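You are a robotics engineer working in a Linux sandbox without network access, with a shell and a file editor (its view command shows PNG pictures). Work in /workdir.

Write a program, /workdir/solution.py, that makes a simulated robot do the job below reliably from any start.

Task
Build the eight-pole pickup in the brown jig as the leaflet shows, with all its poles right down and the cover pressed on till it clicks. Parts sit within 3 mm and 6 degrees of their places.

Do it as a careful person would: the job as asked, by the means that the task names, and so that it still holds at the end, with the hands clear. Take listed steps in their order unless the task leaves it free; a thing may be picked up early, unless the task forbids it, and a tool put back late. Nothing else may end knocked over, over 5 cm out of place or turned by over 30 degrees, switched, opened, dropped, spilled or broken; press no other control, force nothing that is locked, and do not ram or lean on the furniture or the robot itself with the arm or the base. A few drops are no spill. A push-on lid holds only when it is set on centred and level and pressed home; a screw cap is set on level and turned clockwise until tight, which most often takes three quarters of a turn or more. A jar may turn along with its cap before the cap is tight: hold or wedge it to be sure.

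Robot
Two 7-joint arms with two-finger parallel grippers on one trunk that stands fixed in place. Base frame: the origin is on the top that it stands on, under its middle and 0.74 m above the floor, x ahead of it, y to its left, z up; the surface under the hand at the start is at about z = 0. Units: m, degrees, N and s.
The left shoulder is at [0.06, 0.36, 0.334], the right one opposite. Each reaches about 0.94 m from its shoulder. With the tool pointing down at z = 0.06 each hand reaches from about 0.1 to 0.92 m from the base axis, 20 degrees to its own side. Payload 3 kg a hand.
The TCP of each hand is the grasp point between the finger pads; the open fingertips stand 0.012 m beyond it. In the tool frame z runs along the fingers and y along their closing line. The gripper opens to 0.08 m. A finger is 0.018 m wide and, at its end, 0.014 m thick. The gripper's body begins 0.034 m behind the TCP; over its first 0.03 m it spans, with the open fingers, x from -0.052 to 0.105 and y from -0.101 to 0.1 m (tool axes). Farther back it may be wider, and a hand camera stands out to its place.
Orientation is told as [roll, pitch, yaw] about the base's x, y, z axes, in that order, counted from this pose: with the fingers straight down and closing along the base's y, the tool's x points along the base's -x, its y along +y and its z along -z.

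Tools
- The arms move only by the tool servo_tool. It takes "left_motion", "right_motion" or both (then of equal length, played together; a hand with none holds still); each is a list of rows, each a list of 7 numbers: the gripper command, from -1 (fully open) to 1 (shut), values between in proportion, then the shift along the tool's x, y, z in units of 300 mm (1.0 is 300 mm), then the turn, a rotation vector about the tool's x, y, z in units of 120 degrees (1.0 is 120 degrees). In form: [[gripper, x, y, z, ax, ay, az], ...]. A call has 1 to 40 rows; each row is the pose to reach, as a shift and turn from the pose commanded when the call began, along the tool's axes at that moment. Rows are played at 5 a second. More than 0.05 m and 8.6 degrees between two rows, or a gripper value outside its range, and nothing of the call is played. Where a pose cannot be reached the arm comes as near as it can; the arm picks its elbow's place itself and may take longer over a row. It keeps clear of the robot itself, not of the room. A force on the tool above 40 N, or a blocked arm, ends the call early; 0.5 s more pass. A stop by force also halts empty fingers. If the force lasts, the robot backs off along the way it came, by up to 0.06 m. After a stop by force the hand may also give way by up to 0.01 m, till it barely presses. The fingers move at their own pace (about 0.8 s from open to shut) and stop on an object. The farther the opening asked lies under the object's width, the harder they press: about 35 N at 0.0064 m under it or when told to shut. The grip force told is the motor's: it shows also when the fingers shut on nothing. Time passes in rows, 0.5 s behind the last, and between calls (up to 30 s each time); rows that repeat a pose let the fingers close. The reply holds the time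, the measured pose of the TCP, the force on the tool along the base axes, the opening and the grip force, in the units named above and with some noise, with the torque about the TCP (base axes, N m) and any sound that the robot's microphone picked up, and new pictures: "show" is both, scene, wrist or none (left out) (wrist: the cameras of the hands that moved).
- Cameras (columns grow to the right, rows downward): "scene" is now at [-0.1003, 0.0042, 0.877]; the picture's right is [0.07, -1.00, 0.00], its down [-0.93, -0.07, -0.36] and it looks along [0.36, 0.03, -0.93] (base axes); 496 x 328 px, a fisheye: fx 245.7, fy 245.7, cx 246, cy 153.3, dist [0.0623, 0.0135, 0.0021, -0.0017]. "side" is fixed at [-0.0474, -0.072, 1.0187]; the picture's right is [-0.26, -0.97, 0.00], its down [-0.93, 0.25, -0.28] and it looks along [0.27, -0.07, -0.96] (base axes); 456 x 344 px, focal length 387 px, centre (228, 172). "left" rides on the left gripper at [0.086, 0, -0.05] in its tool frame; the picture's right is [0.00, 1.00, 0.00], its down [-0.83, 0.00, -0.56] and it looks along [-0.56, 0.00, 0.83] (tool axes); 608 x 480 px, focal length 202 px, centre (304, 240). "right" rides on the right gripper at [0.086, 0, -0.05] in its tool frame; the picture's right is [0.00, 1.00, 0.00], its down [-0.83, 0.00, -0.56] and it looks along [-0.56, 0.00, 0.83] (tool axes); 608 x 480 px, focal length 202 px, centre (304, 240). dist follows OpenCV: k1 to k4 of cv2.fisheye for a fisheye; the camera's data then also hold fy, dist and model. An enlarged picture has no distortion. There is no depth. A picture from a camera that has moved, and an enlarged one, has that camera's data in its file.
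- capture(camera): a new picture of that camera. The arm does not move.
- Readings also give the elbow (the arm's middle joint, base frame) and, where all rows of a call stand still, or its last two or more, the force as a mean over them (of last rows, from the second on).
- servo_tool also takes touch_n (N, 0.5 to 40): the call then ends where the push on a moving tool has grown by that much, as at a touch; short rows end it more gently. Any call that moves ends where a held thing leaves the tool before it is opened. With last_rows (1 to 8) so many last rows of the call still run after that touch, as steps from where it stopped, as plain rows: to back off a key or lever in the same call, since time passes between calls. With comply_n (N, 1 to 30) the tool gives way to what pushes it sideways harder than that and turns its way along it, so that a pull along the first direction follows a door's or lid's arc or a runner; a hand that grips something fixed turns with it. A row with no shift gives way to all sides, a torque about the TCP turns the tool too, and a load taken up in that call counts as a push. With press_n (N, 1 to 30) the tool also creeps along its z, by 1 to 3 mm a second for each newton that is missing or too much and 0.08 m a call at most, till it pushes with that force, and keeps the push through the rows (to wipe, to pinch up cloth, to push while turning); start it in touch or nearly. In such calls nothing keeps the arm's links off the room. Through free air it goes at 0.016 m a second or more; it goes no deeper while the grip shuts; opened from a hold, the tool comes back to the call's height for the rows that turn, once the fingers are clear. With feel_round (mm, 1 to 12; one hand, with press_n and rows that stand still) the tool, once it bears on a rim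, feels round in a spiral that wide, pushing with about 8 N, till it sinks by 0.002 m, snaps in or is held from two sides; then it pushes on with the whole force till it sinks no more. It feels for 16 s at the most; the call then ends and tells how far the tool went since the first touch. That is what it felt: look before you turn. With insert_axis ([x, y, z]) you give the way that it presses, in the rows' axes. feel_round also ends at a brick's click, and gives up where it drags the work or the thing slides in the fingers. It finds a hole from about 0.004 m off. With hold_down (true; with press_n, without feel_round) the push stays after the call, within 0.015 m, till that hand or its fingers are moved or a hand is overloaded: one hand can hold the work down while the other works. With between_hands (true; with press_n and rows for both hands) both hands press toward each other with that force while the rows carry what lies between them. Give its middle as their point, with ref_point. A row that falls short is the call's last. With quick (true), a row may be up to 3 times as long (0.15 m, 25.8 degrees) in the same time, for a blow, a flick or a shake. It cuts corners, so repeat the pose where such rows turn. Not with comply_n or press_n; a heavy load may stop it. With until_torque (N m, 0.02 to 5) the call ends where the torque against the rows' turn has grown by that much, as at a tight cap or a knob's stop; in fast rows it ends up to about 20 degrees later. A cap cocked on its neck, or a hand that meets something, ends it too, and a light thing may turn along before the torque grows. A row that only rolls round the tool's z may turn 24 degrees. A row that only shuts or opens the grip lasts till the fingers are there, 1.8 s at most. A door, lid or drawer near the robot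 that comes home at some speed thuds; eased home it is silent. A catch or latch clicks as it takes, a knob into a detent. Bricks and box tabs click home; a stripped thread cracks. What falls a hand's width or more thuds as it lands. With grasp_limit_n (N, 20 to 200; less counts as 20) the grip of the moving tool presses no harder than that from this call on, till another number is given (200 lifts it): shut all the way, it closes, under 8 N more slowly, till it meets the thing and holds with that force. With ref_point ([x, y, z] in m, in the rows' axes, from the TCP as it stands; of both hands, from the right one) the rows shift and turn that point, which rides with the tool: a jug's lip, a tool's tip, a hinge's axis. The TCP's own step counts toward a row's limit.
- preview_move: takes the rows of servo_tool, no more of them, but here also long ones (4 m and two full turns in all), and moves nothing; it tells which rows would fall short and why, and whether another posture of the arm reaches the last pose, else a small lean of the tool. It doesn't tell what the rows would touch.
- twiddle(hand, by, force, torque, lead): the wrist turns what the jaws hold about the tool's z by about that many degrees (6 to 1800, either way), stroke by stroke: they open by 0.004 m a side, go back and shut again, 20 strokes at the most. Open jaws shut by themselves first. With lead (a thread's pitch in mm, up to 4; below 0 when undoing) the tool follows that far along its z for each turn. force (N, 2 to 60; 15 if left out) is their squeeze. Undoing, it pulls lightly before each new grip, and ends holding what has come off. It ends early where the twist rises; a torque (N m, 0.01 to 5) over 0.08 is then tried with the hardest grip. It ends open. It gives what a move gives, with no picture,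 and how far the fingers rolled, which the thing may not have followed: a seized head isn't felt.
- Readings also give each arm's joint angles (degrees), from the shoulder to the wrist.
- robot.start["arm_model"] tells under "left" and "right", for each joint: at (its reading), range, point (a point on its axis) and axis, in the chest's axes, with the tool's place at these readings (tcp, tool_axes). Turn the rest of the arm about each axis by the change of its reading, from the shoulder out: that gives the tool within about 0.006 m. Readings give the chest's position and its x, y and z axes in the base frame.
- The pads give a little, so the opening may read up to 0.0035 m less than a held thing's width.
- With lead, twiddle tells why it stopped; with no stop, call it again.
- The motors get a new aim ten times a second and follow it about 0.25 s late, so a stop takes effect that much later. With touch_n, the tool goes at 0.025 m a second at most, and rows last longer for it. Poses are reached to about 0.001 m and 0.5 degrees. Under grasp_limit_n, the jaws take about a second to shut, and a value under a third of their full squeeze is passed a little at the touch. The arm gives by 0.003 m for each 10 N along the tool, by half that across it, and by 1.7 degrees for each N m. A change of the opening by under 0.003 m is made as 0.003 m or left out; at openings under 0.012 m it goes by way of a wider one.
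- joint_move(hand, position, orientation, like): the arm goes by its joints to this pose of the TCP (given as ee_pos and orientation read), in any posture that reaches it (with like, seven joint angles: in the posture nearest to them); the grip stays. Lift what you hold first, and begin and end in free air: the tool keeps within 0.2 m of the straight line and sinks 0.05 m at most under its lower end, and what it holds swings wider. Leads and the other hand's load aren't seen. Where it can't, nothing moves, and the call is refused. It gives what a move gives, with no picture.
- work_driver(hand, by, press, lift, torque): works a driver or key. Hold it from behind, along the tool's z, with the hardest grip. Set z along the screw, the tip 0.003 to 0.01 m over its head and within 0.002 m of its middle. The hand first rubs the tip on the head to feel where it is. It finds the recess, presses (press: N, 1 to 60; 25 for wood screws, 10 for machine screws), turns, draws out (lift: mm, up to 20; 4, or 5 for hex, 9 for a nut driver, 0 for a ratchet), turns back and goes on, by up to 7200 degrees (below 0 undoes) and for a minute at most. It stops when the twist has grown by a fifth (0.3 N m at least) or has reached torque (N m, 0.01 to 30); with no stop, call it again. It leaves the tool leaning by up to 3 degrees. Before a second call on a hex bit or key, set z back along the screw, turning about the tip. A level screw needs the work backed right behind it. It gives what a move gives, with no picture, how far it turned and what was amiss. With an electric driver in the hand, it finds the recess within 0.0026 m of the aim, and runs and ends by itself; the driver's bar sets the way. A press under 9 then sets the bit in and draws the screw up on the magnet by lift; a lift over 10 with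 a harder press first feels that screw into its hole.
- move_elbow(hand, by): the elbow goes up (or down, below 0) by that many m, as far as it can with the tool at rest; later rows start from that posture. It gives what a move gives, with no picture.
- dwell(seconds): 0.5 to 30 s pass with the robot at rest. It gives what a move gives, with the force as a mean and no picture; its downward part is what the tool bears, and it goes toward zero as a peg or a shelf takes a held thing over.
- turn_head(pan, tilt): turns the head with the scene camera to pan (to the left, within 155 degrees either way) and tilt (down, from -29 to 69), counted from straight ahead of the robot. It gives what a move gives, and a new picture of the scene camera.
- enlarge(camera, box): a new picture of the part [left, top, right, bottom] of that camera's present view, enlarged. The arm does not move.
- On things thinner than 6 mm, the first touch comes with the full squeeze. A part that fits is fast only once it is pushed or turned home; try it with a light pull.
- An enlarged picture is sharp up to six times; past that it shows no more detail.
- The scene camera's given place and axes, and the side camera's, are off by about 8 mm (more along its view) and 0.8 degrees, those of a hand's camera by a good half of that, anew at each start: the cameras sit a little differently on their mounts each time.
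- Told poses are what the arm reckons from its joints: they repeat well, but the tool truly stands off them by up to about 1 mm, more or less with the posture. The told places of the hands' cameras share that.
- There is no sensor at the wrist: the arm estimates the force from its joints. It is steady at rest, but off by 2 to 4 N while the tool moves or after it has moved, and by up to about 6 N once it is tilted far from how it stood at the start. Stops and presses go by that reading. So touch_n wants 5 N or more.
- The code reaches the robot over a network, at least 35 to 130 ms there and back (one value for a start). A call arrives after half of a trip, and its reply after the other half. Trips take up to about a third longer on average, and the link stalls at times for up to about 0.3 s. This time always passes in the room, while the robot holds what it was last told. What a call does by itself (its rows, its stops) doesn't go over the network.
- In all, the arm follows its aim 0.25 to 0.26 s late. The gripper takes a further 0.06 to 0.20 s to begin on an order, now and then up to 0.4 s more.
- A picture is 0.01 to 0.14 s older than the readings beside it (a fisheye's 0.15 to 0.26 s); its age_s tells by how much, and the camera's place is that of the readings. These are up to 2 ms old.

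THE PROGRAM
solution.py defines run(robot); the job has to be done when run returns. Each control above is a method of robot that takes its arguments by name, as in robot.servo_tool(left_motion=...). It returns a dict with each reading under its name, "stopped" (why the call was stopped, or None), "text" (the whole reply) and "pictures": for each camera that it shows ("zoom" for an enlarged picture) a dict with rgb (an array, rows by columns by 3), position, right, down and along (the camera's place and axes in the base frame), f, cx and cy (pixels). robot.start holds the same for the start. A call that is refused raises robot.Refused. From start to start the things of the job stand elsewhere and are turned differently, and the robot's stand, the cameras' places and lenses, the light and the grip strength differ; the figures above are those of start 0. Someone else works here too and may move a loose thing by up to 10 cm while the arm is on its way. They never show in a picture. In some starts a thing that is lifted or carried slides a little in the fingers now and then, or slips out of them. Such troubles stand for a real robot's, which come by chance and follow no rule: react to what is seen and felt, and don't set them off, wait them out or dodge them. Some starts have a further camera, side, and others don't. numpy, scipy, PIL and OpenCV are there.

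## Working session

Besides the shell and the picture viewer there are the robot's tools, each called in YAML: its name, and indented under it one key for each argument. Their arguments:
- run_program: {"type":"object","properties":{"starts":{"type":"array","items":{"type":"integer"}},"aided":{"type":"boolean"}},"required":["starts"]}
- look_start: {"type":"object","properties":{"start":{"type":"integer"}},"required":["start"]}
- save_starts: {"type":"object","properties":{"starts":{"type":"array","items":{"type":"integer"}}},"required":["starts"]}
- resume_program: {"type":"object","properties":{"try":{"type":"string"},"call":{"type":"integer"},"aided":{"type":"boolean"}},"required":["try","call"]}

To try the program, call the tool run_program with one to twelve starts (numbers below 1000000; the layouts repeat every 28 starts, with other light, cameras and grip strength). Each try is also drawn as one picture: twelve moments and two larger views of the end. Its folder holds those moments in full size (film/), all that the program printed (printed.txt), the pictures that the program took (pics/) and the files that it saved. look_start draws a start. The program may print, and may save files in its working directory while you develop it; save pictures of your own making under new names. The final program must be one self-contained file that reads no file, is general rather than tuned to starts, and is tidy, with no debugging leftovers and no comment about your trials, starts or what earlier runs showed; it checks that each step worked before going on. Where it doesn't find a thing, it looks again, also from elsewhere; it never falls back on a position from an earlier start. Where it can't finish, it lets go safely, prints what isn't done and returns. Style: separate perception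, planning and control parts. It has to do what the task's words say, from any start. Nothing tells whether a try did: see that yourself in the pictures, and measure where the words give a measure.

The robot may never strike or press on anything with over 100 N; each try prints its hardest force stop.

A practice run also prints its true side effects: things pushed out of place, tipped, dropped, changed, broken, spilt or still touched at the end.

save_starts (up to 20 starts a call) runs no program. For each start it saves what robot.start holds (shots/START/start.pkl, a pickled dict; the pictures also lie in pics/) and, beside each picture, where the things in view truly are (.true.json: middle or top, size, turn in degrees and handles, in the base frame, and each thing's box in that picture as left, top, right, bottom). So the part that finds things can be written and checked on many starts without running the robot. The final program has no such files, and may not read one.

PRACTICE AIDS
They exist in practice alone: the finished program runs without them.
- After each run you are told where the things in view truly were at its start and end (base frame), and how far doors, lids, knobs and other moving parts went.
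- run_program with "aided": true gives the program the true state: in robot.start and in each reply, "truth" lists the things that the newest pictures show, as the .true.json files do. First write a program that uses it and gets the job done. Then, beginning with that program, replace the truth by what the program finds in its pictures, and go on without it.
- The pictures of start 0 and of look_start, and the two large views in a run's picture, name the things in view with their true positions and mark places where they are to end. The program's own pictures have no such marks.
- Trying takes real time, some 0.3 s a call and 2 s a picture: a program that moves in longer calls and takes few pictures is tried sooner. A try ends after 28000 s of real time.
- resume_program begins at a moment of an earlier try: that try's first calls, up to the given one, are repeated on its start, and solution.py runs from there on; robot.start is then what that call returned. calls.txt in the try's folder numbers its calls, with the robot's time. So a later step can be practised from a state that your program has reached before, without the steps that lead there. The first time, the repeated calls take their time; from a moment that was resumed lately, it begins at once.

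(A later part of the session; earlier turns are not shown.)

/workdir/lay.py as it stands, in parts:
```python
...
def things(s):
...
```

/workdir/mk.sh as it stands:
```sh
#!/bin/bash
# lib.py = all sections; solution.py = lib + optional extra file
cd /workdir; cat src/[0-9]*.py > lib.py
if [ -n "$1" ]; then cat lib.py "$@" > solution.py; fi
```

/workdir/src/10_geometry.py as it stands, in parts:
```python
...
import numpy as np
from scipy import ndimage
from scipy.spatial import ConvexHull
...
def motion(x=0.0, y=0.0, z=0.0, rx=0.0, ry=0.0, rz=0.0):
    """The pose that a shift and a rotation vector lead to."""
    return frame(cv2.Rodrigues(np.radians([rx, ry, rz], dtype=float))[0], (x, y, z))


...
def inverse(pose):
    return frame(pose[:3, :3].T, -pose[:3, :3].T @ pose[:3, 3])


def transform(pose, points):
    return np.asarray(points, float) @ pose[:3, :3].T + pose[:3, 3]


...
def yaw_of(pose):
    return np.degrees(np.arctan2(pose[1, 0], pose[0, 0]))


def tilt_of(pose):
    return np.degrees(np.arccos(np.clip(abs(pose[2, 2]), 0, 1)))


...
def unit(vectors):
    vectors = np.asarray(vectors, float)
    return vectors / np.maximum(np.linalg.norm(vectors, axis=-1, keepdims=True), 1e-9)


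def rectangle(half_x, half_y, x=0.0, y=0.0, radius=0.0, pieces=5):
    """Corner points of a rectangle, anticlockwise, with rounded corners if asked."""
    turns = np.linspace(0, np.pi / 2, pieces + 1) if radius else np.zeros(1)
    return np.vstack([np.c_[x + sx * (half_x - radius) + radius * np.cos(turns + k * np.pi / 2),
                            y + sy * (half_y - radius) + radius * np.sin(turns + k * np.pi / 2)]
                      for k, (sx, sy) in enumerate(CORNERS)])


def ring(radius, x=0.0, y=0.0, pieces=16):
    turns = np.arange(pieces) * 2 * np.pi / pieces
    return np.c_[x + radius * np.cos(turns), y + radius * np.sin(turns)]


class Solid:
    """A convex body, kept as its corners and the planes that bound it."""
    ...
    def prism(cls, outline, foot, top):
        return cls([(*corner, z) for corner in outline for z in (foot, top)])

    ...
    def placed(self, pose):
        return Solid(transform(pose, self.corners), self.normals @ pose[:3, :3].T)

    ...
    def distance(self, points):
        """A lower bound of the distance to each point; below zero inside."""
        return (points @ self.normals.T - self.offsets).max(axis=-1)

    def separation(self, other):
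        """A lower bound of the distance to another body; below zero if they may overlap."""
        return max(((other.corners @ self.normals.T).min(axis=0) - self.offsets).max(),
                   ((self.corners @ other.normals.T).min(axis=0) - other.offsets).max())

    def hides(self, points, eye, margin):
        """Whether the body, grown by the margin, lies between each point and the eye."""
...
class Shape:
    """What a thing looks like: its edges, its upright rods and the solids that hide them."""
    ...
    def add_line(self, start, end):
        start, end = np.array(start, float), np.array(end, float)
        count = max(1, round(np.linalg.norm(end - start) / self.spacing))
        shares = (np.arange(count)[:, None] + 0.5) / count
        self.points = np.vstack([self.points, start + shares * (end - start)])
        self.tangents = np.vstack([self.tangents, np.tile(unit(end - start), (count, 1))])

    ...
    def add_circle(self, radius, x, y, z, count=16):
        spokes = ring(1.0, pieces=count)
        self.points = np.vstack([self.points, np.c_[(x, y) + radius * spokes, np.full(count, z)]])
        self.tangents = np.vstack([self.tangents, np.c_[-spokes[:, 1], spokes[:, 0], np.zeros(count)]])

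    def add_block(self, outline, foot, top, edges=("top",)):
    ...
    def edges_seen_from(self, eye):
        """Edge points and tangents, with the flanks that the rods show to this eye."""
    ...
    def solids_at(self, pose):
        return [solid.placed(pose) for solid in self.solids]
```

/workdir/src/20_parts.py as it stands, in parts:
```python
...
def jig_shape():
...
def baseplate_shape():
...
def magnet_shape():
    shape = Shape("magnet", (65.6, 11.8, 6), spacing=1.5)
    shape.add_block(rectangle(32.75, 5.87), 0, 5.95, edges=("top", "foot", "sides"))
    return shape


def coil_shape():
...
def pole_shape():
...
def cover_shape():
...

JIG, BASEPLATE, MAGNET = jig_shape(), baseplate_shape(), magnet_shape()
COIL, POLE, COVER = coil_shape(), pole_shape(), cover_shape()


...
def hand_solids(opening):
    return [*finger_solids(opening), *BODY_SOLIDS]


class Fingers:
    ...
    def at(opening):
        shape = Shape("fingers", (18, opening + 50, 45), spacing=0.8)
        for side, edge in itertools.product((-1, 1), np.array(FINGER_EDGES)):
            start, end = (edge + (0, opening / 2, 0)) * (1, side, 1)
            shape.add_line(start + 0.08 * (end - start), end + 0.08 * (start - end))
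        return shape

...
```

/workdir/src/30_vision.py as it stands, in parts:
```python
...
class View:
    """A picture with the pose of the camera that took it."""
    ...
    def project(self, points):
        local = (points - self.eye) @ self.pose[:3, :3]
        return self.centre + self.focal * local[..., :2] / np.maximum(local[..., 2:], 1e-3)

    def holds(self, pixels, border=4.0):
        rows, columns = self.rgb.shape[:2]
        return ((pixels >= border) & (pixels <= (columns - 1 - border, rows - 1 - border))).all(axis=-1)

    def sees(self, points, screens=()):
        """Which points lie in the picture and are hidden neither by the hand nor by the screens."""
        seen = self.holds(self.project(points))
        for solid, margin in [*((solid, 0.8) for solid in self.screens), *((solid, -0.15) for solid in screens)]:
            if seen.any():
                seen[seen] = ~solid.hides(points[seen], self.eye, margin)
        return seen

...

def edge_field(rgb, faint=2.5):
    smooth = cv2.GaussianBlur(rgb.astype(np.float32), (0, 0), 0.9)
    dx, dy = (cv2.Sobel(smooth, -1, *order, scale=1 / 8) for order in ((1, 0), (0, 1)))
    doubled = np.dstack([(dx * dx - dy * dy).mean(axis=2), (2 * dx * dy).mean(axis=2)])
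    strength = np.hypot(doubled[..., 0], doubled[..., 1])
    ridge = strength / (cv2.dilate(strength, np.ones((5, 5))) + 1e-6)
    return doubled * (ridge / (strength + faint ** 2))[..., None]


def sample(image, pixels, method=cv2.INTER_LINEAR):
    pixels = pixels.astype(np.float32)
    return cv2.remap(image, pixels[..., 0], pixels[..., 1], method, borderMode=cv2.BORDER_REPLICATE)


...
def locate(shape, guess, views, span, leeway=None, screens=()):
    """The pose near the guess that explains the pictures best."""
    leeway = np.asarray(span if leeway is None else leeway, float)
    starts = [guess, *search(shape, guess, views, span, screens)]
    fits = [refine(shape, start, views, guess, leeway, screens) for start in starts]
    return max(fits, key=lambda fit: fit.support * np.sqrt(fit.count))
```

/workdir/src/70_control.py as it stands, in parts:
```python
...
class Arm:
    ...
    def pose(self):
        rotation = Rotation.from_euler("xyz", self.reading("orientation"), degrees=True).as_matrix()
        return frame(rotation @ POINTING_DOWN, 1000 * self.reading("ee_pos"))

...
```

View /workdir/v/t.png

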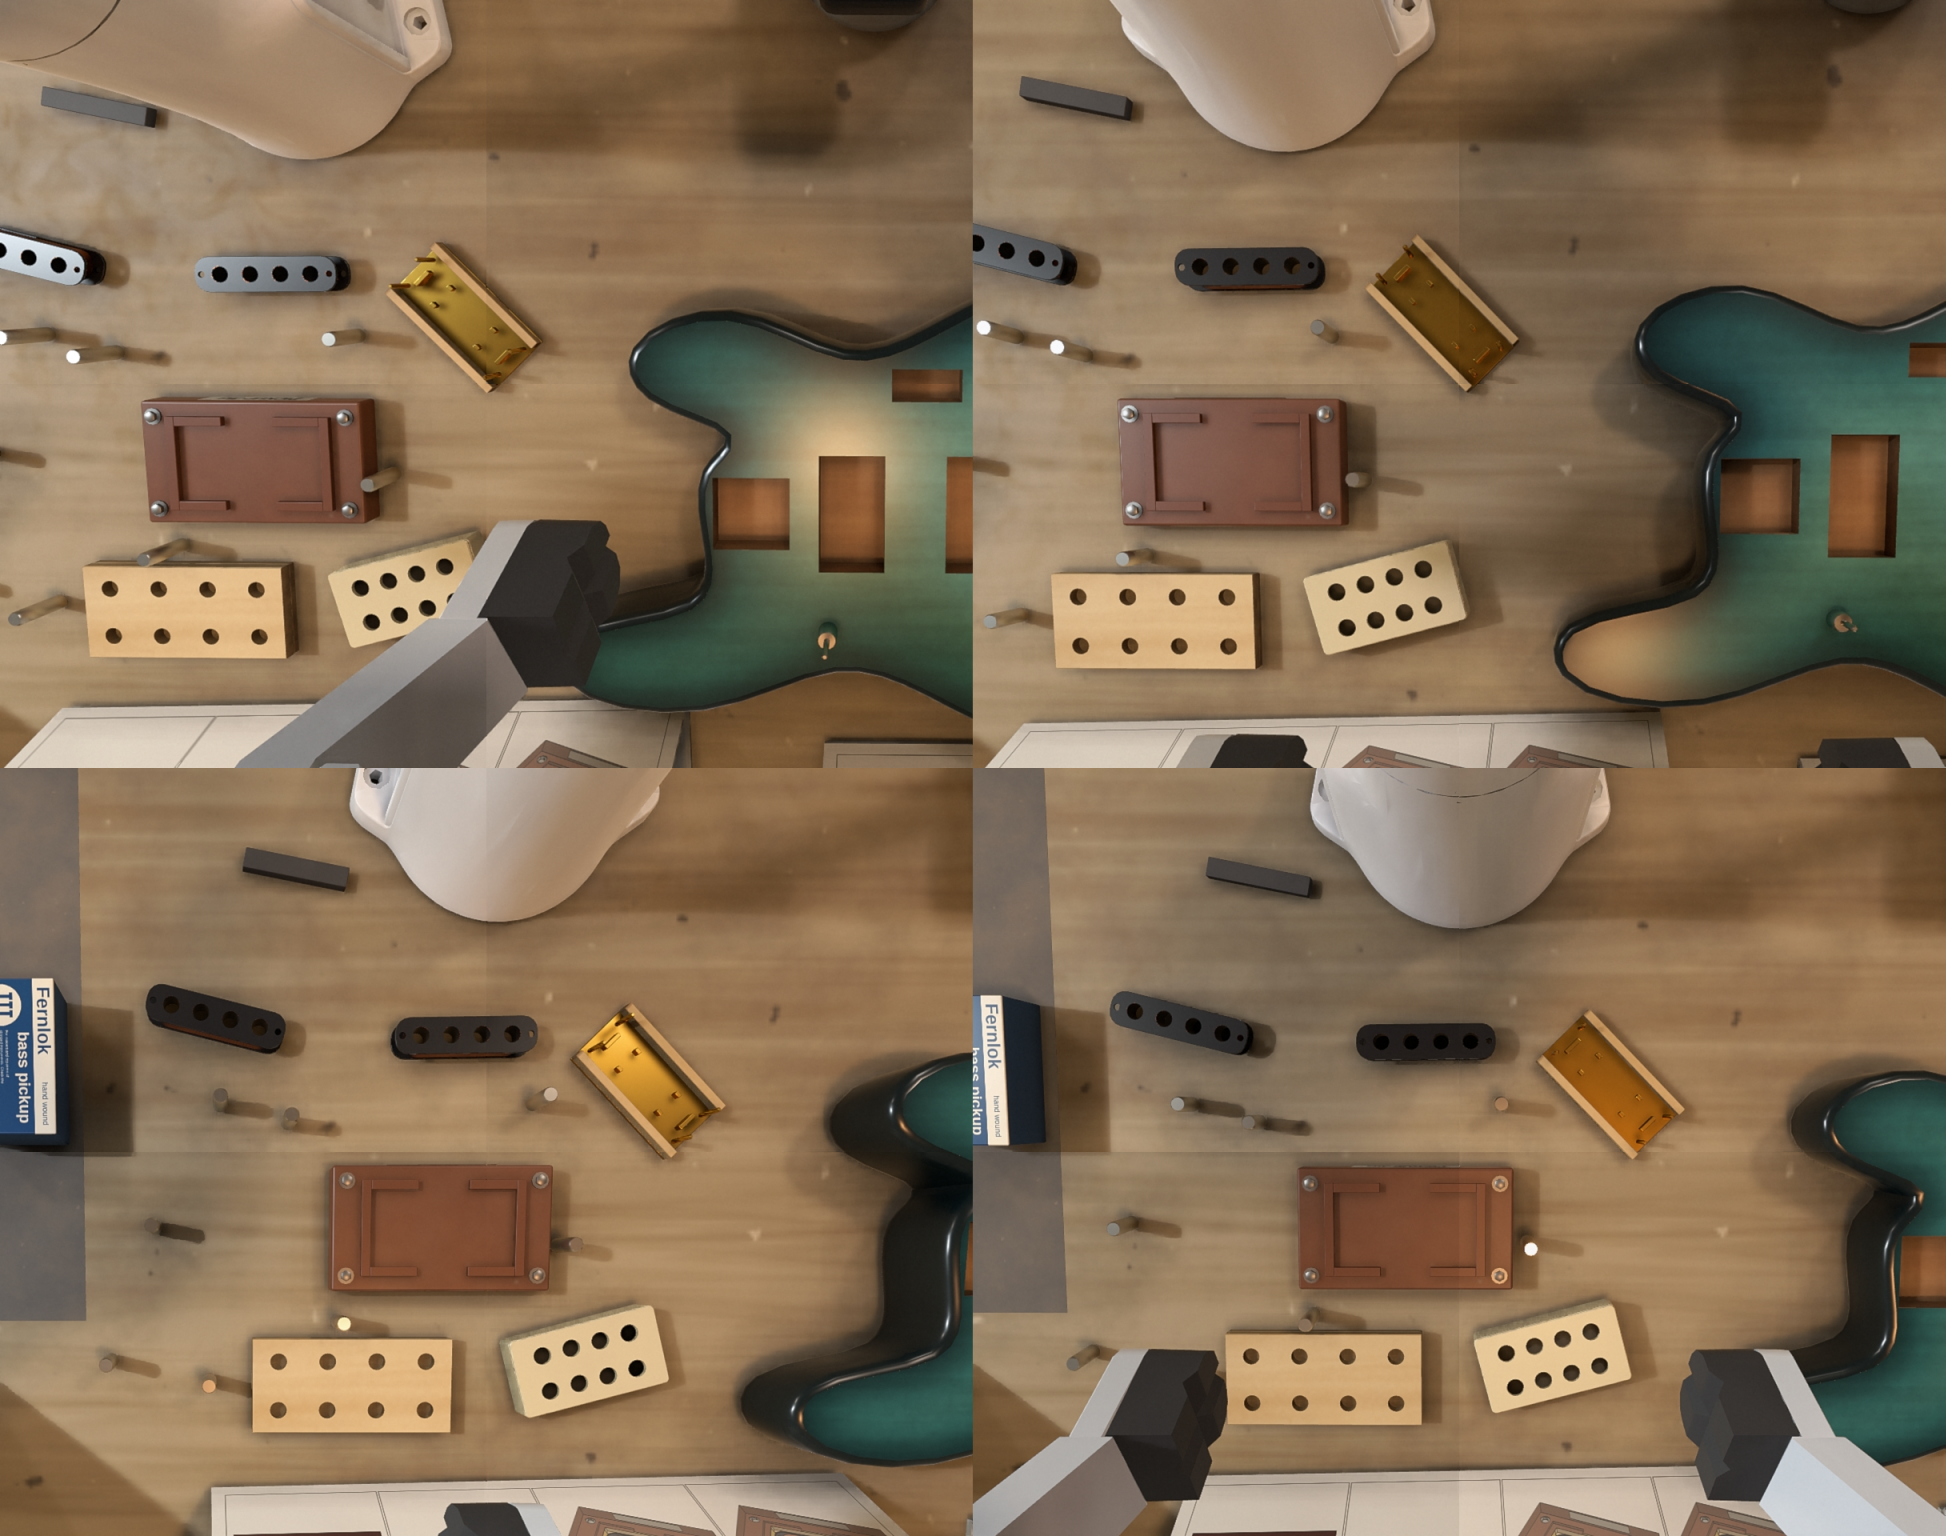

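View /workdir/v/t2.png

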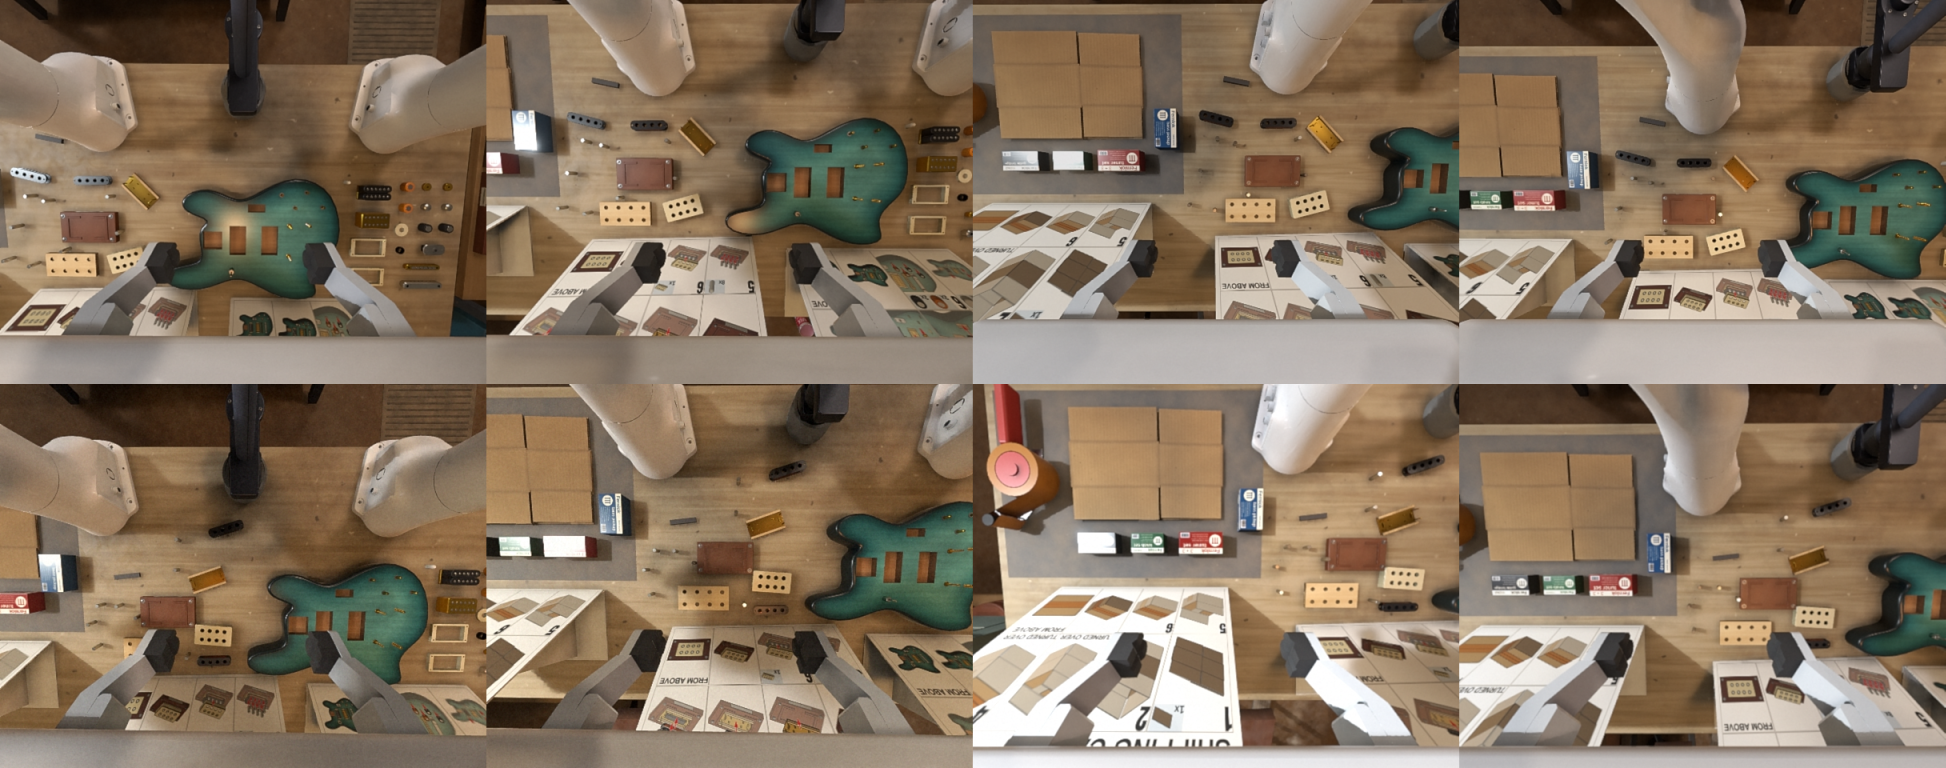

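```bash
cd /workdir; cat >> src/20_parts.py <<'E'
E
python3 - <<'E'
s=open('/workdir/src/20_parts.py').read()
s=s.replace('''JIG, BASEPLATE, MAGNET = jig_shape(), baseplate_shape(), magnet_shape()
COIL, POLE, COVER = coil_shape(), pole_shape(), cover_shape()
''','''def rack_shape():
    shape = Shape("rack", (116, 56, 12))
    shape.add_block(rectangle(58, 28), 0, 12, edges=("top", "foot"))
    for x, y in itertools.product((-42, -14, 14, 42), (-14, 14)):
        shape.add_circle(5.2, x, y, 12)
    return shape


def leaflet_shape():
    """A card that stands like a tent, with its printed face towards -x."""
    shape = Shape("leaflet", (193, 420, 265), spacing=12.0)
    shape.hull = Solid([(x, y, z) for y in (-210, 210) for x, z in ((-96.5, 0), (0, 265), (96.5, 0))])
    shape.solids.append(shape.hull)
    shape.add_line((-96.5, -210, 0), (-96.5, 210, 0))
    for y in (-210, 210):
        shape.add_line((-96.5, y, 0), (0, y, 265))
    return shape


JIG, BASEPLATE, MAGNET = jig_shape(), baseplate_shape(), magnet_shape()
COIL, POLE, COVER = coil_shape(), pole_shape(), cover_shape()
RACK, LEAFLET = rack_shape(), leaflet_shape()
''')
open('/workdir/src/20_parts.py','w').write(s)
s=open('/workdir/src/30_vision.py').read()
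s=s.replace("def edge_field(rgb, faint=2.5):","def edge_field(rgb, faint=1.8):")
open('/workdir/src/30_vision.py','w').write(s)
s=open('/workdir/src/10_geometry.py').read()
s=s.replace("from scipy import ndimage","from scipy import fft, ndimage")
open('/workdir/src/10_geometry.py','w').write(s)
E
cat > src/40_survey.py <<'E'


# ----------------------------------------------------------------------------- finding things on the bench

@dataclass(eq=False)
class Thing:
    shape: Shape
    pose: np.ndarray
    support: float = 1.0

    @property
    def place(self):
        return transform(self.pose, (0, 0, self.shape.size[2] / 2))

    @property
    def hull(self):
        return self.shape.hull.placed(self.pose)

    @property
    def solids(self):
        return self.shape.solids_at(self.pose)


def joined(tiles):
    """Rows of adjoining pictures as one, with their exposures evened out."""
    def matched(tile, edge, neighbour):
        return tile * np.median((neighbour + 1) / (edge + 1), axis=0)

    rows = []
    for row in tiles:
        strip = row[0].astype(np.float32)
        for tile in row[1:]:
            strip = np.hstack([strip, matched(tile, tile[:, :2].mean(axis=1), strip[:, -2:].mean(axis=1))])
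        rows.append(matched(strip, strip[:2].mean(axis=0), rows[-1][-2:].mean(axis=0)) if rows else strip)
    return np.vstack(rows).clip(0, 255).astype(np.uint8)


class TopView:
    """A stretch of the bench as the given views show it from above, at any height."""

    def __init__(self, views, low, high, step=1.0):
        self.views, self.low, self.step = views, np.array(low, float), step
        self.cells = tuple(np.ceil((np.array(high) - low) / step).astype(int))
        self._fields = {}

    def points(self, z, stride=1):
        xs, ys = (self.low[k] + self.step * np.arange(0, self.cells[k], stride) for k in (0, 1))
        return np.stack(np.broadcast_arrays(xs[:, None], ys[None, :], float(z)), axis=-1)

    def picture(self, view, z, fineness=1):
        """The view's colours on this plane."""
        step = self.step / fineness
        corner = self.low - (self.step - step) / 2
        plane = np.array([[0, step, corner[0]], [step, 0, corner[1]], [0, 0, z]]) - np.outer(view.eye, (0, 0, 1))
        lens = np.array([[view.focal, 0, view.centre[0]], [0, view.focal, view.centre[1]], [0, 0, 1]])
        return cv2.warpPerspective(view.rgb, lens @ view.pose[:3, :3].T @ plane,
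                                   (self.cells[1] * fineness, self.cells[0] * fineness),
                                   flags=cv2.INTER_LINEAR | cv2.WARP_INVERSE_MAP, borderMode=cv2.BORDER_REPLICATE)

    def shown(self, view, z):
        points = self.points(z, 4)
        seen = view.sees(points.reshape(-1, 3)).reshape(points.shape[:2])
        return np.kron(ndimage.minimum_filter(seen, 2), np.ones((4, 4), bool))[:self.cells[0], :self.cells[1]]

    def field(self, z):
        """Edge directions on this plane, as complex doubled angles, averaged over the views."""
        if z not in self._fields:
            total, count = np.zeros((*self.cells, 2), np.float32), np.zeros(self.cells, np.float32)
            for view in self.views:
                shown = self.shown(view, z)
                field = cv2.resize(edge_field(self.picture(view, z, 2)), self.cells[::-1], interpolation=cv2.INTER_AREA)
                total += field * shown[..., None]
                count += shown
            self._fields[z] = (total[..., 0] - 1j * total[..., 1]) / -np.maximum(count, min(2, len(self.views)))
        return self._fields[z]

    def covered(self, solids, margin=0.0):
        """Which cells lie under these solids."""
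        mask = np.zeros(self.cells, np.uint8)
        for solid in solids:
            cells = ((solid.corners[:, 1::-1] - self.low[::-1]) / self.step).round().astype(np.int32)
            cv2.fillConvexPoly(mask, cv2.convexHull(cells), 1)
        return cv2.distanceTransform(1 - mask, cv2.DIST_L2, 3) * self.step <= margin

    def likely_poses(self, shape, rest, count, taken=()):
        """Where the edges that the shape shows from above, resting so, match best."""
        eye = np.array([1.0, 1.0, 5000.0])
        local, tangents = shape.edges_seen_from(transform(inverse(rest), eye))
        points, tangents = transform(rest, local), tangents @ rest[:3, :3].T
        seen = (np.abs(tangents[:, 2]) < 0.5) & (points[:, 2] > 0.3 * points[:, 2].max())
        for solid in shape.solids_at(rest):
            seen &= ~solid.hides(points, eye, -0.15)
        levels = 2 * np.round(points[:, 2] / 2)
        levels = [(z, seen & (levels == z)) for z in np.unique(levels) if (seen & (levels == z)).sum() > seen.sum() / 5]
        places, doubled = points[:, 0] + 1j * points[:, 1], -(tangents[:, 0] + 1j * tangents[:, 1]) ** 2
        radius = np.abs(places).max()
        size = [fft.next_fast_len(int(n + radius / self.step) + 2) for n in self.cells]
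        spectra = [fft.fft2(ndimage.gaussian_filter(self.field(z), 0.8), size) for z, _ in levels]
        best, best_yaw = np.full(self.cells, -np.inf), np.zeros(self.cells)
        for yaw in np.linspace(0, np.pi, int(np.pi * radius / 2 / self.step) if radius > 6 else 1, endpoint=False):
            product = 0
            for spectrum, (_, chosen) in zip(spectra, levels):
                cells, stencil = places[chosen] * np.exp(1j * yaw) / self.step, np.zeros(size, np.complex64)
                np.add.at(stencil, (cells.real.round().astype(int), cells.imag.round().astype(int)),
                          doubled[chosen] * np.exp(2j * yaw))
                product = product + spectrum * fft.fft2(stencil).conj()
            score = fft.ifft2(product).real[:self.cells[0], :self.cells[1]]
            best_yaw[score > best] = np.degrees(yaw)
            best = np.maximum(best, score)
        best[self.covered(taken, 3.0)] = -np.inf
        peaks = np.argwhere((best == ndimage.maximum_filter(best, int(9 / self.step))) & (best > 0))
        peaks = sorted(map(tuple, peaks), key=lambda peak: -best[peak])[:count]
        return [motion(*(self.low + self.step * np.array(peak)), rz=best_yaw[peak]) @ rest for peak in peaks]


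def on_table(pose, shift, turn, height=0.5):
    """Span or leeway, in a resting thing's own axes, for a shift and a turn on the table."""
    upright = np.abs(pose[2, :3])
    return np.r_[shift + (height - shift) * upright, 0.02 + turn * upright]


def find(top, shape, things, obstacles=(), most=1, rest=np.eye(4), least=0.4):
    """Up to so many things of this shape, apart from those that are known."""
    taken, found = [*(thing.hull for thing in things), *obstacles], []
    screens = [thing.hull for thing in things]
    turn = 0.0 if shape is POLE and tilt_of(rest) < 1 else 3.0
    for guess in top.likely_poses(shape, rest, 3 + 4 * most, taken):
        near = [solid for solid in screens if solid.distance(guess[:3, 3]) < 50 + shape.size[0] / 2]
        fit = locate(shape, guess, top.views, on_table(guess, 1.5, turn / 2, 0), on_table(guess, 2, turn), near)
        found.append(Thing(shape, fit.pose, fit.support * min(1.0, fit.count / len(shape.points))))
    chosen = []
    for thing in sorted(found, key=lambda thing: -thing.support):
        apart = all(thing.hull.separation(other.hull) > -2 for other in [*things, *chosen])
        if apart and thing.support >= least and len(chosen) < most:
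            chosen.append(thing)
    return chosen


def find_leaflets(views):
    """The standing cards beyond the work."""
    xs, ys, yaws = np.arange(440, 700, 6.0), np.arange(-1000, 300, 8.0), np.arange(-12, 13, 2.0)
    places = np.stack(np.broadcast_arrays(xs[:, None], ys[None, :], 0.0), axis=-1).reshape(-1, 1, 3)
    scores = np.zeros((len(yaws), len(places)))
    for score, yaw in zip(scores, yaws):
        points = transform(motion(rz=yaw), LEAFLET.points[::2])
        tangents = transform(motion(rz=yaw), LEAFLET.tangents[::2])
        for view in views:
            pixels = view.project(places + points)
            along = unit(view.project(places + points + tangents) - pixels)
            values = sample(view.field(1.5), pixels) * view.holds(pixels)[..., None]
            score -= (values[..., 0] * (along[..., 0] ** 2 - along[..., 1] ** 2)
                      + values[..., 1] * 2 * along[..., 0] * along[..., 1]).sum(axis=1)
    best = scores.max(axis=0).reshape(len(xs), len(ys))
    peaks = np.flatnonzero(best == ndimage.maximum_filter(best, 5))
    fits = []
    for peak in sorted(peaks, key=lambda peak: -best.flat[peak])[:20]:
        guess = motion(*places[peak, 0], rz=yaws[scores[:, peak].argmax()])
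        fits.append(locate(LEAFLET, guess, views, (5, 6, 0, 0, 0, 1.5), (5, 6, 0.5, 0.02, 0.02, 2)))
    leaflets = []
    for fit in sorted(fits, key=lambda fit: -fit.support * np.sqrt(fit.count)):
        leaflet = Thing(LEAFLET, fit.pose, fit.support)
        if fit.support > 0.3 and all(leaflet.hull.separation(other.hull) > -5 for other in leaflets):
            leaflets.append(leaflet)
    return leaflets


def find_bystanders(views, things):
    """Solids round whatever else stands on the bench in a colour unlike its wood."""
    top = TopView(views, (40, -850), (520, 260), 2.0)
    votes, seen = np.zeros(top.cells), np.zeros(top.cells)
    for view in views:
        colours = np.log(top.picture(view, 40).astype(np.float32) + 8)
        tint, shown = colours[..., :1] - colours[..., 1:], top.shown(view, 40)
        odd = np.abs(tint - np.median(tint[shown], axis=0))
        votes += shown & ((odd[..., 0] > 0.45) | (odd[..., 1] > 0.8))
        seen += shown
    known = top.covered([thing.hull for thing in things], 8.0)
    mask = ndimage.binary_opening((votes >= np.maximum(0.5 * seen, 1)) & ~known, iterations=2)
    labels, count = ndimage.label(ndimage.binary_dilation(mask, iterations=4))
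    heights, solids = np.arange(16, 80, 4), []
    for label in range(1, count + 1):
        region = labels == label
        if (region & mask).sum() * top.step ** 2 < 600:
            continue
        outline = top.points(0)[region][:, :2]
        outline = cv2.approxPolyDP(cv2.convexHull(outline.astype(np.float32)), 2.0, True)[:, 0]
        height = heights[np.argmax([np.mean(np.abs(top.field(z)[region]) ** 2) for z in heights])]
        solids.append(Solid.prism(outline, 0, height + 2))
    return solids
E
./mk.sh; cat > t_sv.py <<'E'
import pickle,time,sys,glob,off,lay
from lib import *
np.set_printoptions(suppress=True,precision=2,linewidth=200)
COLS=[Solid.prism(ring(88,60,y,8),0,340) for y in (-360,360)]
def mkview(l):
    rgb=l['rgb']
    if l['tag']=='mosaic' and not l.get('even'): rgb=joined([[rgb[r:r+480,c:c+608] for c in range(0,rgb.shape[1],608)] for r in range(0,rgb.shape[0],480)])
    return View(dict(rgb=rgb,f=l['f'],cx=l['cx'],cy=l['cy']),l['pose'],[s.placed(l['tool']) for s in hand_solids(l['opening'])[:5]]+COLS,round(l['opening'],1))
def load(d):
    L=pickle.load(open(d+'/log.pkl','rb')); T={}
    for tr in L[-1]['truth']:
        for t in (tr or []):
            if 'size' in t: T[t['name'],tuple(t['centre'])]=t
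    return [mkview(l) for l in L if l['tag']=='mosaic'],[mkview(l) for l in L if l['tag']=='wide'],list(T.values())
KEY=dict(baseplate='brass',magnet='flat',coil='wound',pole='steel',cover='cream',leaflet='leaflet')
def err(th,T):
    c=[t for t in T if KEY.get(th.shape.name,'?') in t['name']]
    return min(np.linalg.norm(np.array(t['centre'][:2])*1e3-th.place[:2]) for t in c) if c else -1
if __name__=='__main__':
  ims=[]
  for d in sys.argv[1:]:
    M,W,T=load(d); t0=time.time(); top=TopView(M,(50,-660),(500,40)); things=[]; print(d)
    for shape,n in ((JIG,1),(RACK,1),(COVER,1),(BASEPLATE,1),(COIL,2)):
        f=find(top,shape,things,most=n+1,least=0); print(' ',shape.name,' '.join(f'{t.support:.2f}/{err(t,T):.1f}' for t in f),end=';'); things+=f[:n]
    t1=time.time(); LF=find_leaflets(W); t2=time.time(); B=find_bystanders(W,things+LF); t3=time.time()
    for shape,n in ((MAGNET,1),(POLE,8)):
        f=find(top,shape,things,B+[l.hull for l in LF],most=n+2,least=0); print('\n ',shape.name,' '.join(f'{t.support:.2f}/{err(t,T):.1f}' for t in f),end=';'); things+=f[:n]
    print('\n  leaflets',' '.join(f'{t.place[:2].round()}{t.support:.2f}/{err(t,T):.0f}' for t in LF),'h',[b.high[2] for b in B],'rack',things[1].pose[:3,3],'jig',things[0].pose[:3,3],round(yaw_of(things[0].pose),1),f'time {t1-t0:.1f} {t2-t1:.1f} {t3-t2:.1f} {time.time()-t3:.1f}')
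    big=TopView(W,(20,-850),(560,260),1.0); im=np.median([big.picture(v,0) for v in W],axis=0).astype('u1')[:,:,::-1].copy()
    for s in B+[t.hull for t in things+LF]: cv2.polylines(im,[cv2.convexHull((s.corners[:,1::-1]-big.low[::-1]).round().astype('i4'))],True,(0,255,0),1)
    ims.append(im)
  cv2.imwrite('v/t.png',off.tile(ims,2 if len(ims)<7 else 3,0.9 if len(ims)<7 else .6))
E
python3 t_sv.py runs/010_*
```

```text
runs/010_start0
  jig 0.60/-1.0 0.16/-1.0;  rack 0.32/-1.0 0.29/-1.0;  cover 0.59/1.3 0.29/515.9;  baseplate 0.64/0.6 0.31/340.9;  coil 0.77/1.2 0.60/0.9 0.27/333.4;
  magnet 0.66/1.0 0.41/489.3 0.39/526.8;
  pole 0.59/0.7 0.55/1.2 0.55/1.0 0.52/1.1 0.50/1.2 0.50/1.3 0.46/1.3 0.44/200.9 0.44/0.8 0.42/173.8;
  leaflets [ 583. -151.]0.79/2 [ 504. -722.]0.65/2 h [np.float64(38.0), np.float64(46.0), np.float64(38.0)] rack [ 423.34 -256.45   -0.63] jig [ 324.2  -195.38    0.74] 90.0 time 32.6 6.6 5.3 7.6
runs/010_start12
  jig 0.52/-1.0 0.19/-1.0;  rack 0.30/-1.0 0.29/-1.0;  cover 0.62/1.2 0.27/146.0;  baseplate 0.57/1.3 0.26/227.9;  coil 0.55/1.8 0.46/1.8 0.30/542.7;
  magnet 0.52/1.6 0.36/241.7 0.34/252.4;
  pole 0.51/2.3 0.48/1.1 0.47/1.5 0.45/1.6 0.45/1.6 0.43/1.4 0.42/0.9 0.36/1.2 0.22/44.4 0.22/63.1;
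  leaflets [ 596. -120.]0.74/2 [ 505. -721.]0.64/1 h [np.float64(38.0), np.float64(42.0), np.float64(62.0)] rack [ 300.89 -582.72    0.3 ] jig [ 323.75 -195.     -0.16] 90.0 time 27.8 5.5 5.3 8.0
runs/010_start2
  jig 0.52/-1.0 0.18/-1.0;  rack 0.28/-1.0 0.26/-1.0;  cover 0.26/185.6 0.19/363.4;  baseplate 0.20/319.4 0.19/245.7;  coil 0.51/2.2 0.44/1.5 0.24/184.4;
  magnet 0.58/1.8 0.41/205.7 0.30/345.1;
  pole 0.62/1.7 0.56/1.6 0.52/1.4 0.48/2.1 0.42/2.0 0.40/2.3 0.39/124.7 0.39/120.2 0.38/1.7 0.34/1.0;
  leaflets [ 589. -330.]0.67/1 [615. 181.]0.81/2 h [np.float64(42.0), np.float64(62.0)] rack [ 409.31 -287.02    0.79] jig [ 323.93 -393.96   -1.39] 89.9 time 29.1 5.7 4.9 6.4
runs/010_start3
  jig 0.39/-1.0 0.19/-1.0;  rack 0.21/-1.0 0.20/-1.0;  cover 0.46/0.4 0.31/413.8;  baseplate 0.46/0.9 0.32/404.6;  coil 0.42/0.1 0.35/0.4 0.27/199.9;
  magnet 0.44/0.6 0.44/428.0 0.38/347.8;
  pole 0.47/0.4 0.44/0.9 0.44/222.4 0.40/2.5 0.40/0.8 0.39/0.7 0.39/294.1 0.38/0.4 0.35/173.2 0.35/286.5;
  leaflets [ 504. -817.]0.67/3 [ 591. -239.]0.55/2 [614. 280.]0.46/1 h [np.float64(46.0), np.float64(38.0)] rack [ 421.48 -344.33   -0.76] jig [ 325.2  -294.68   -1.45] 89.7 time 33.2 6.3 5.4 7.8
```

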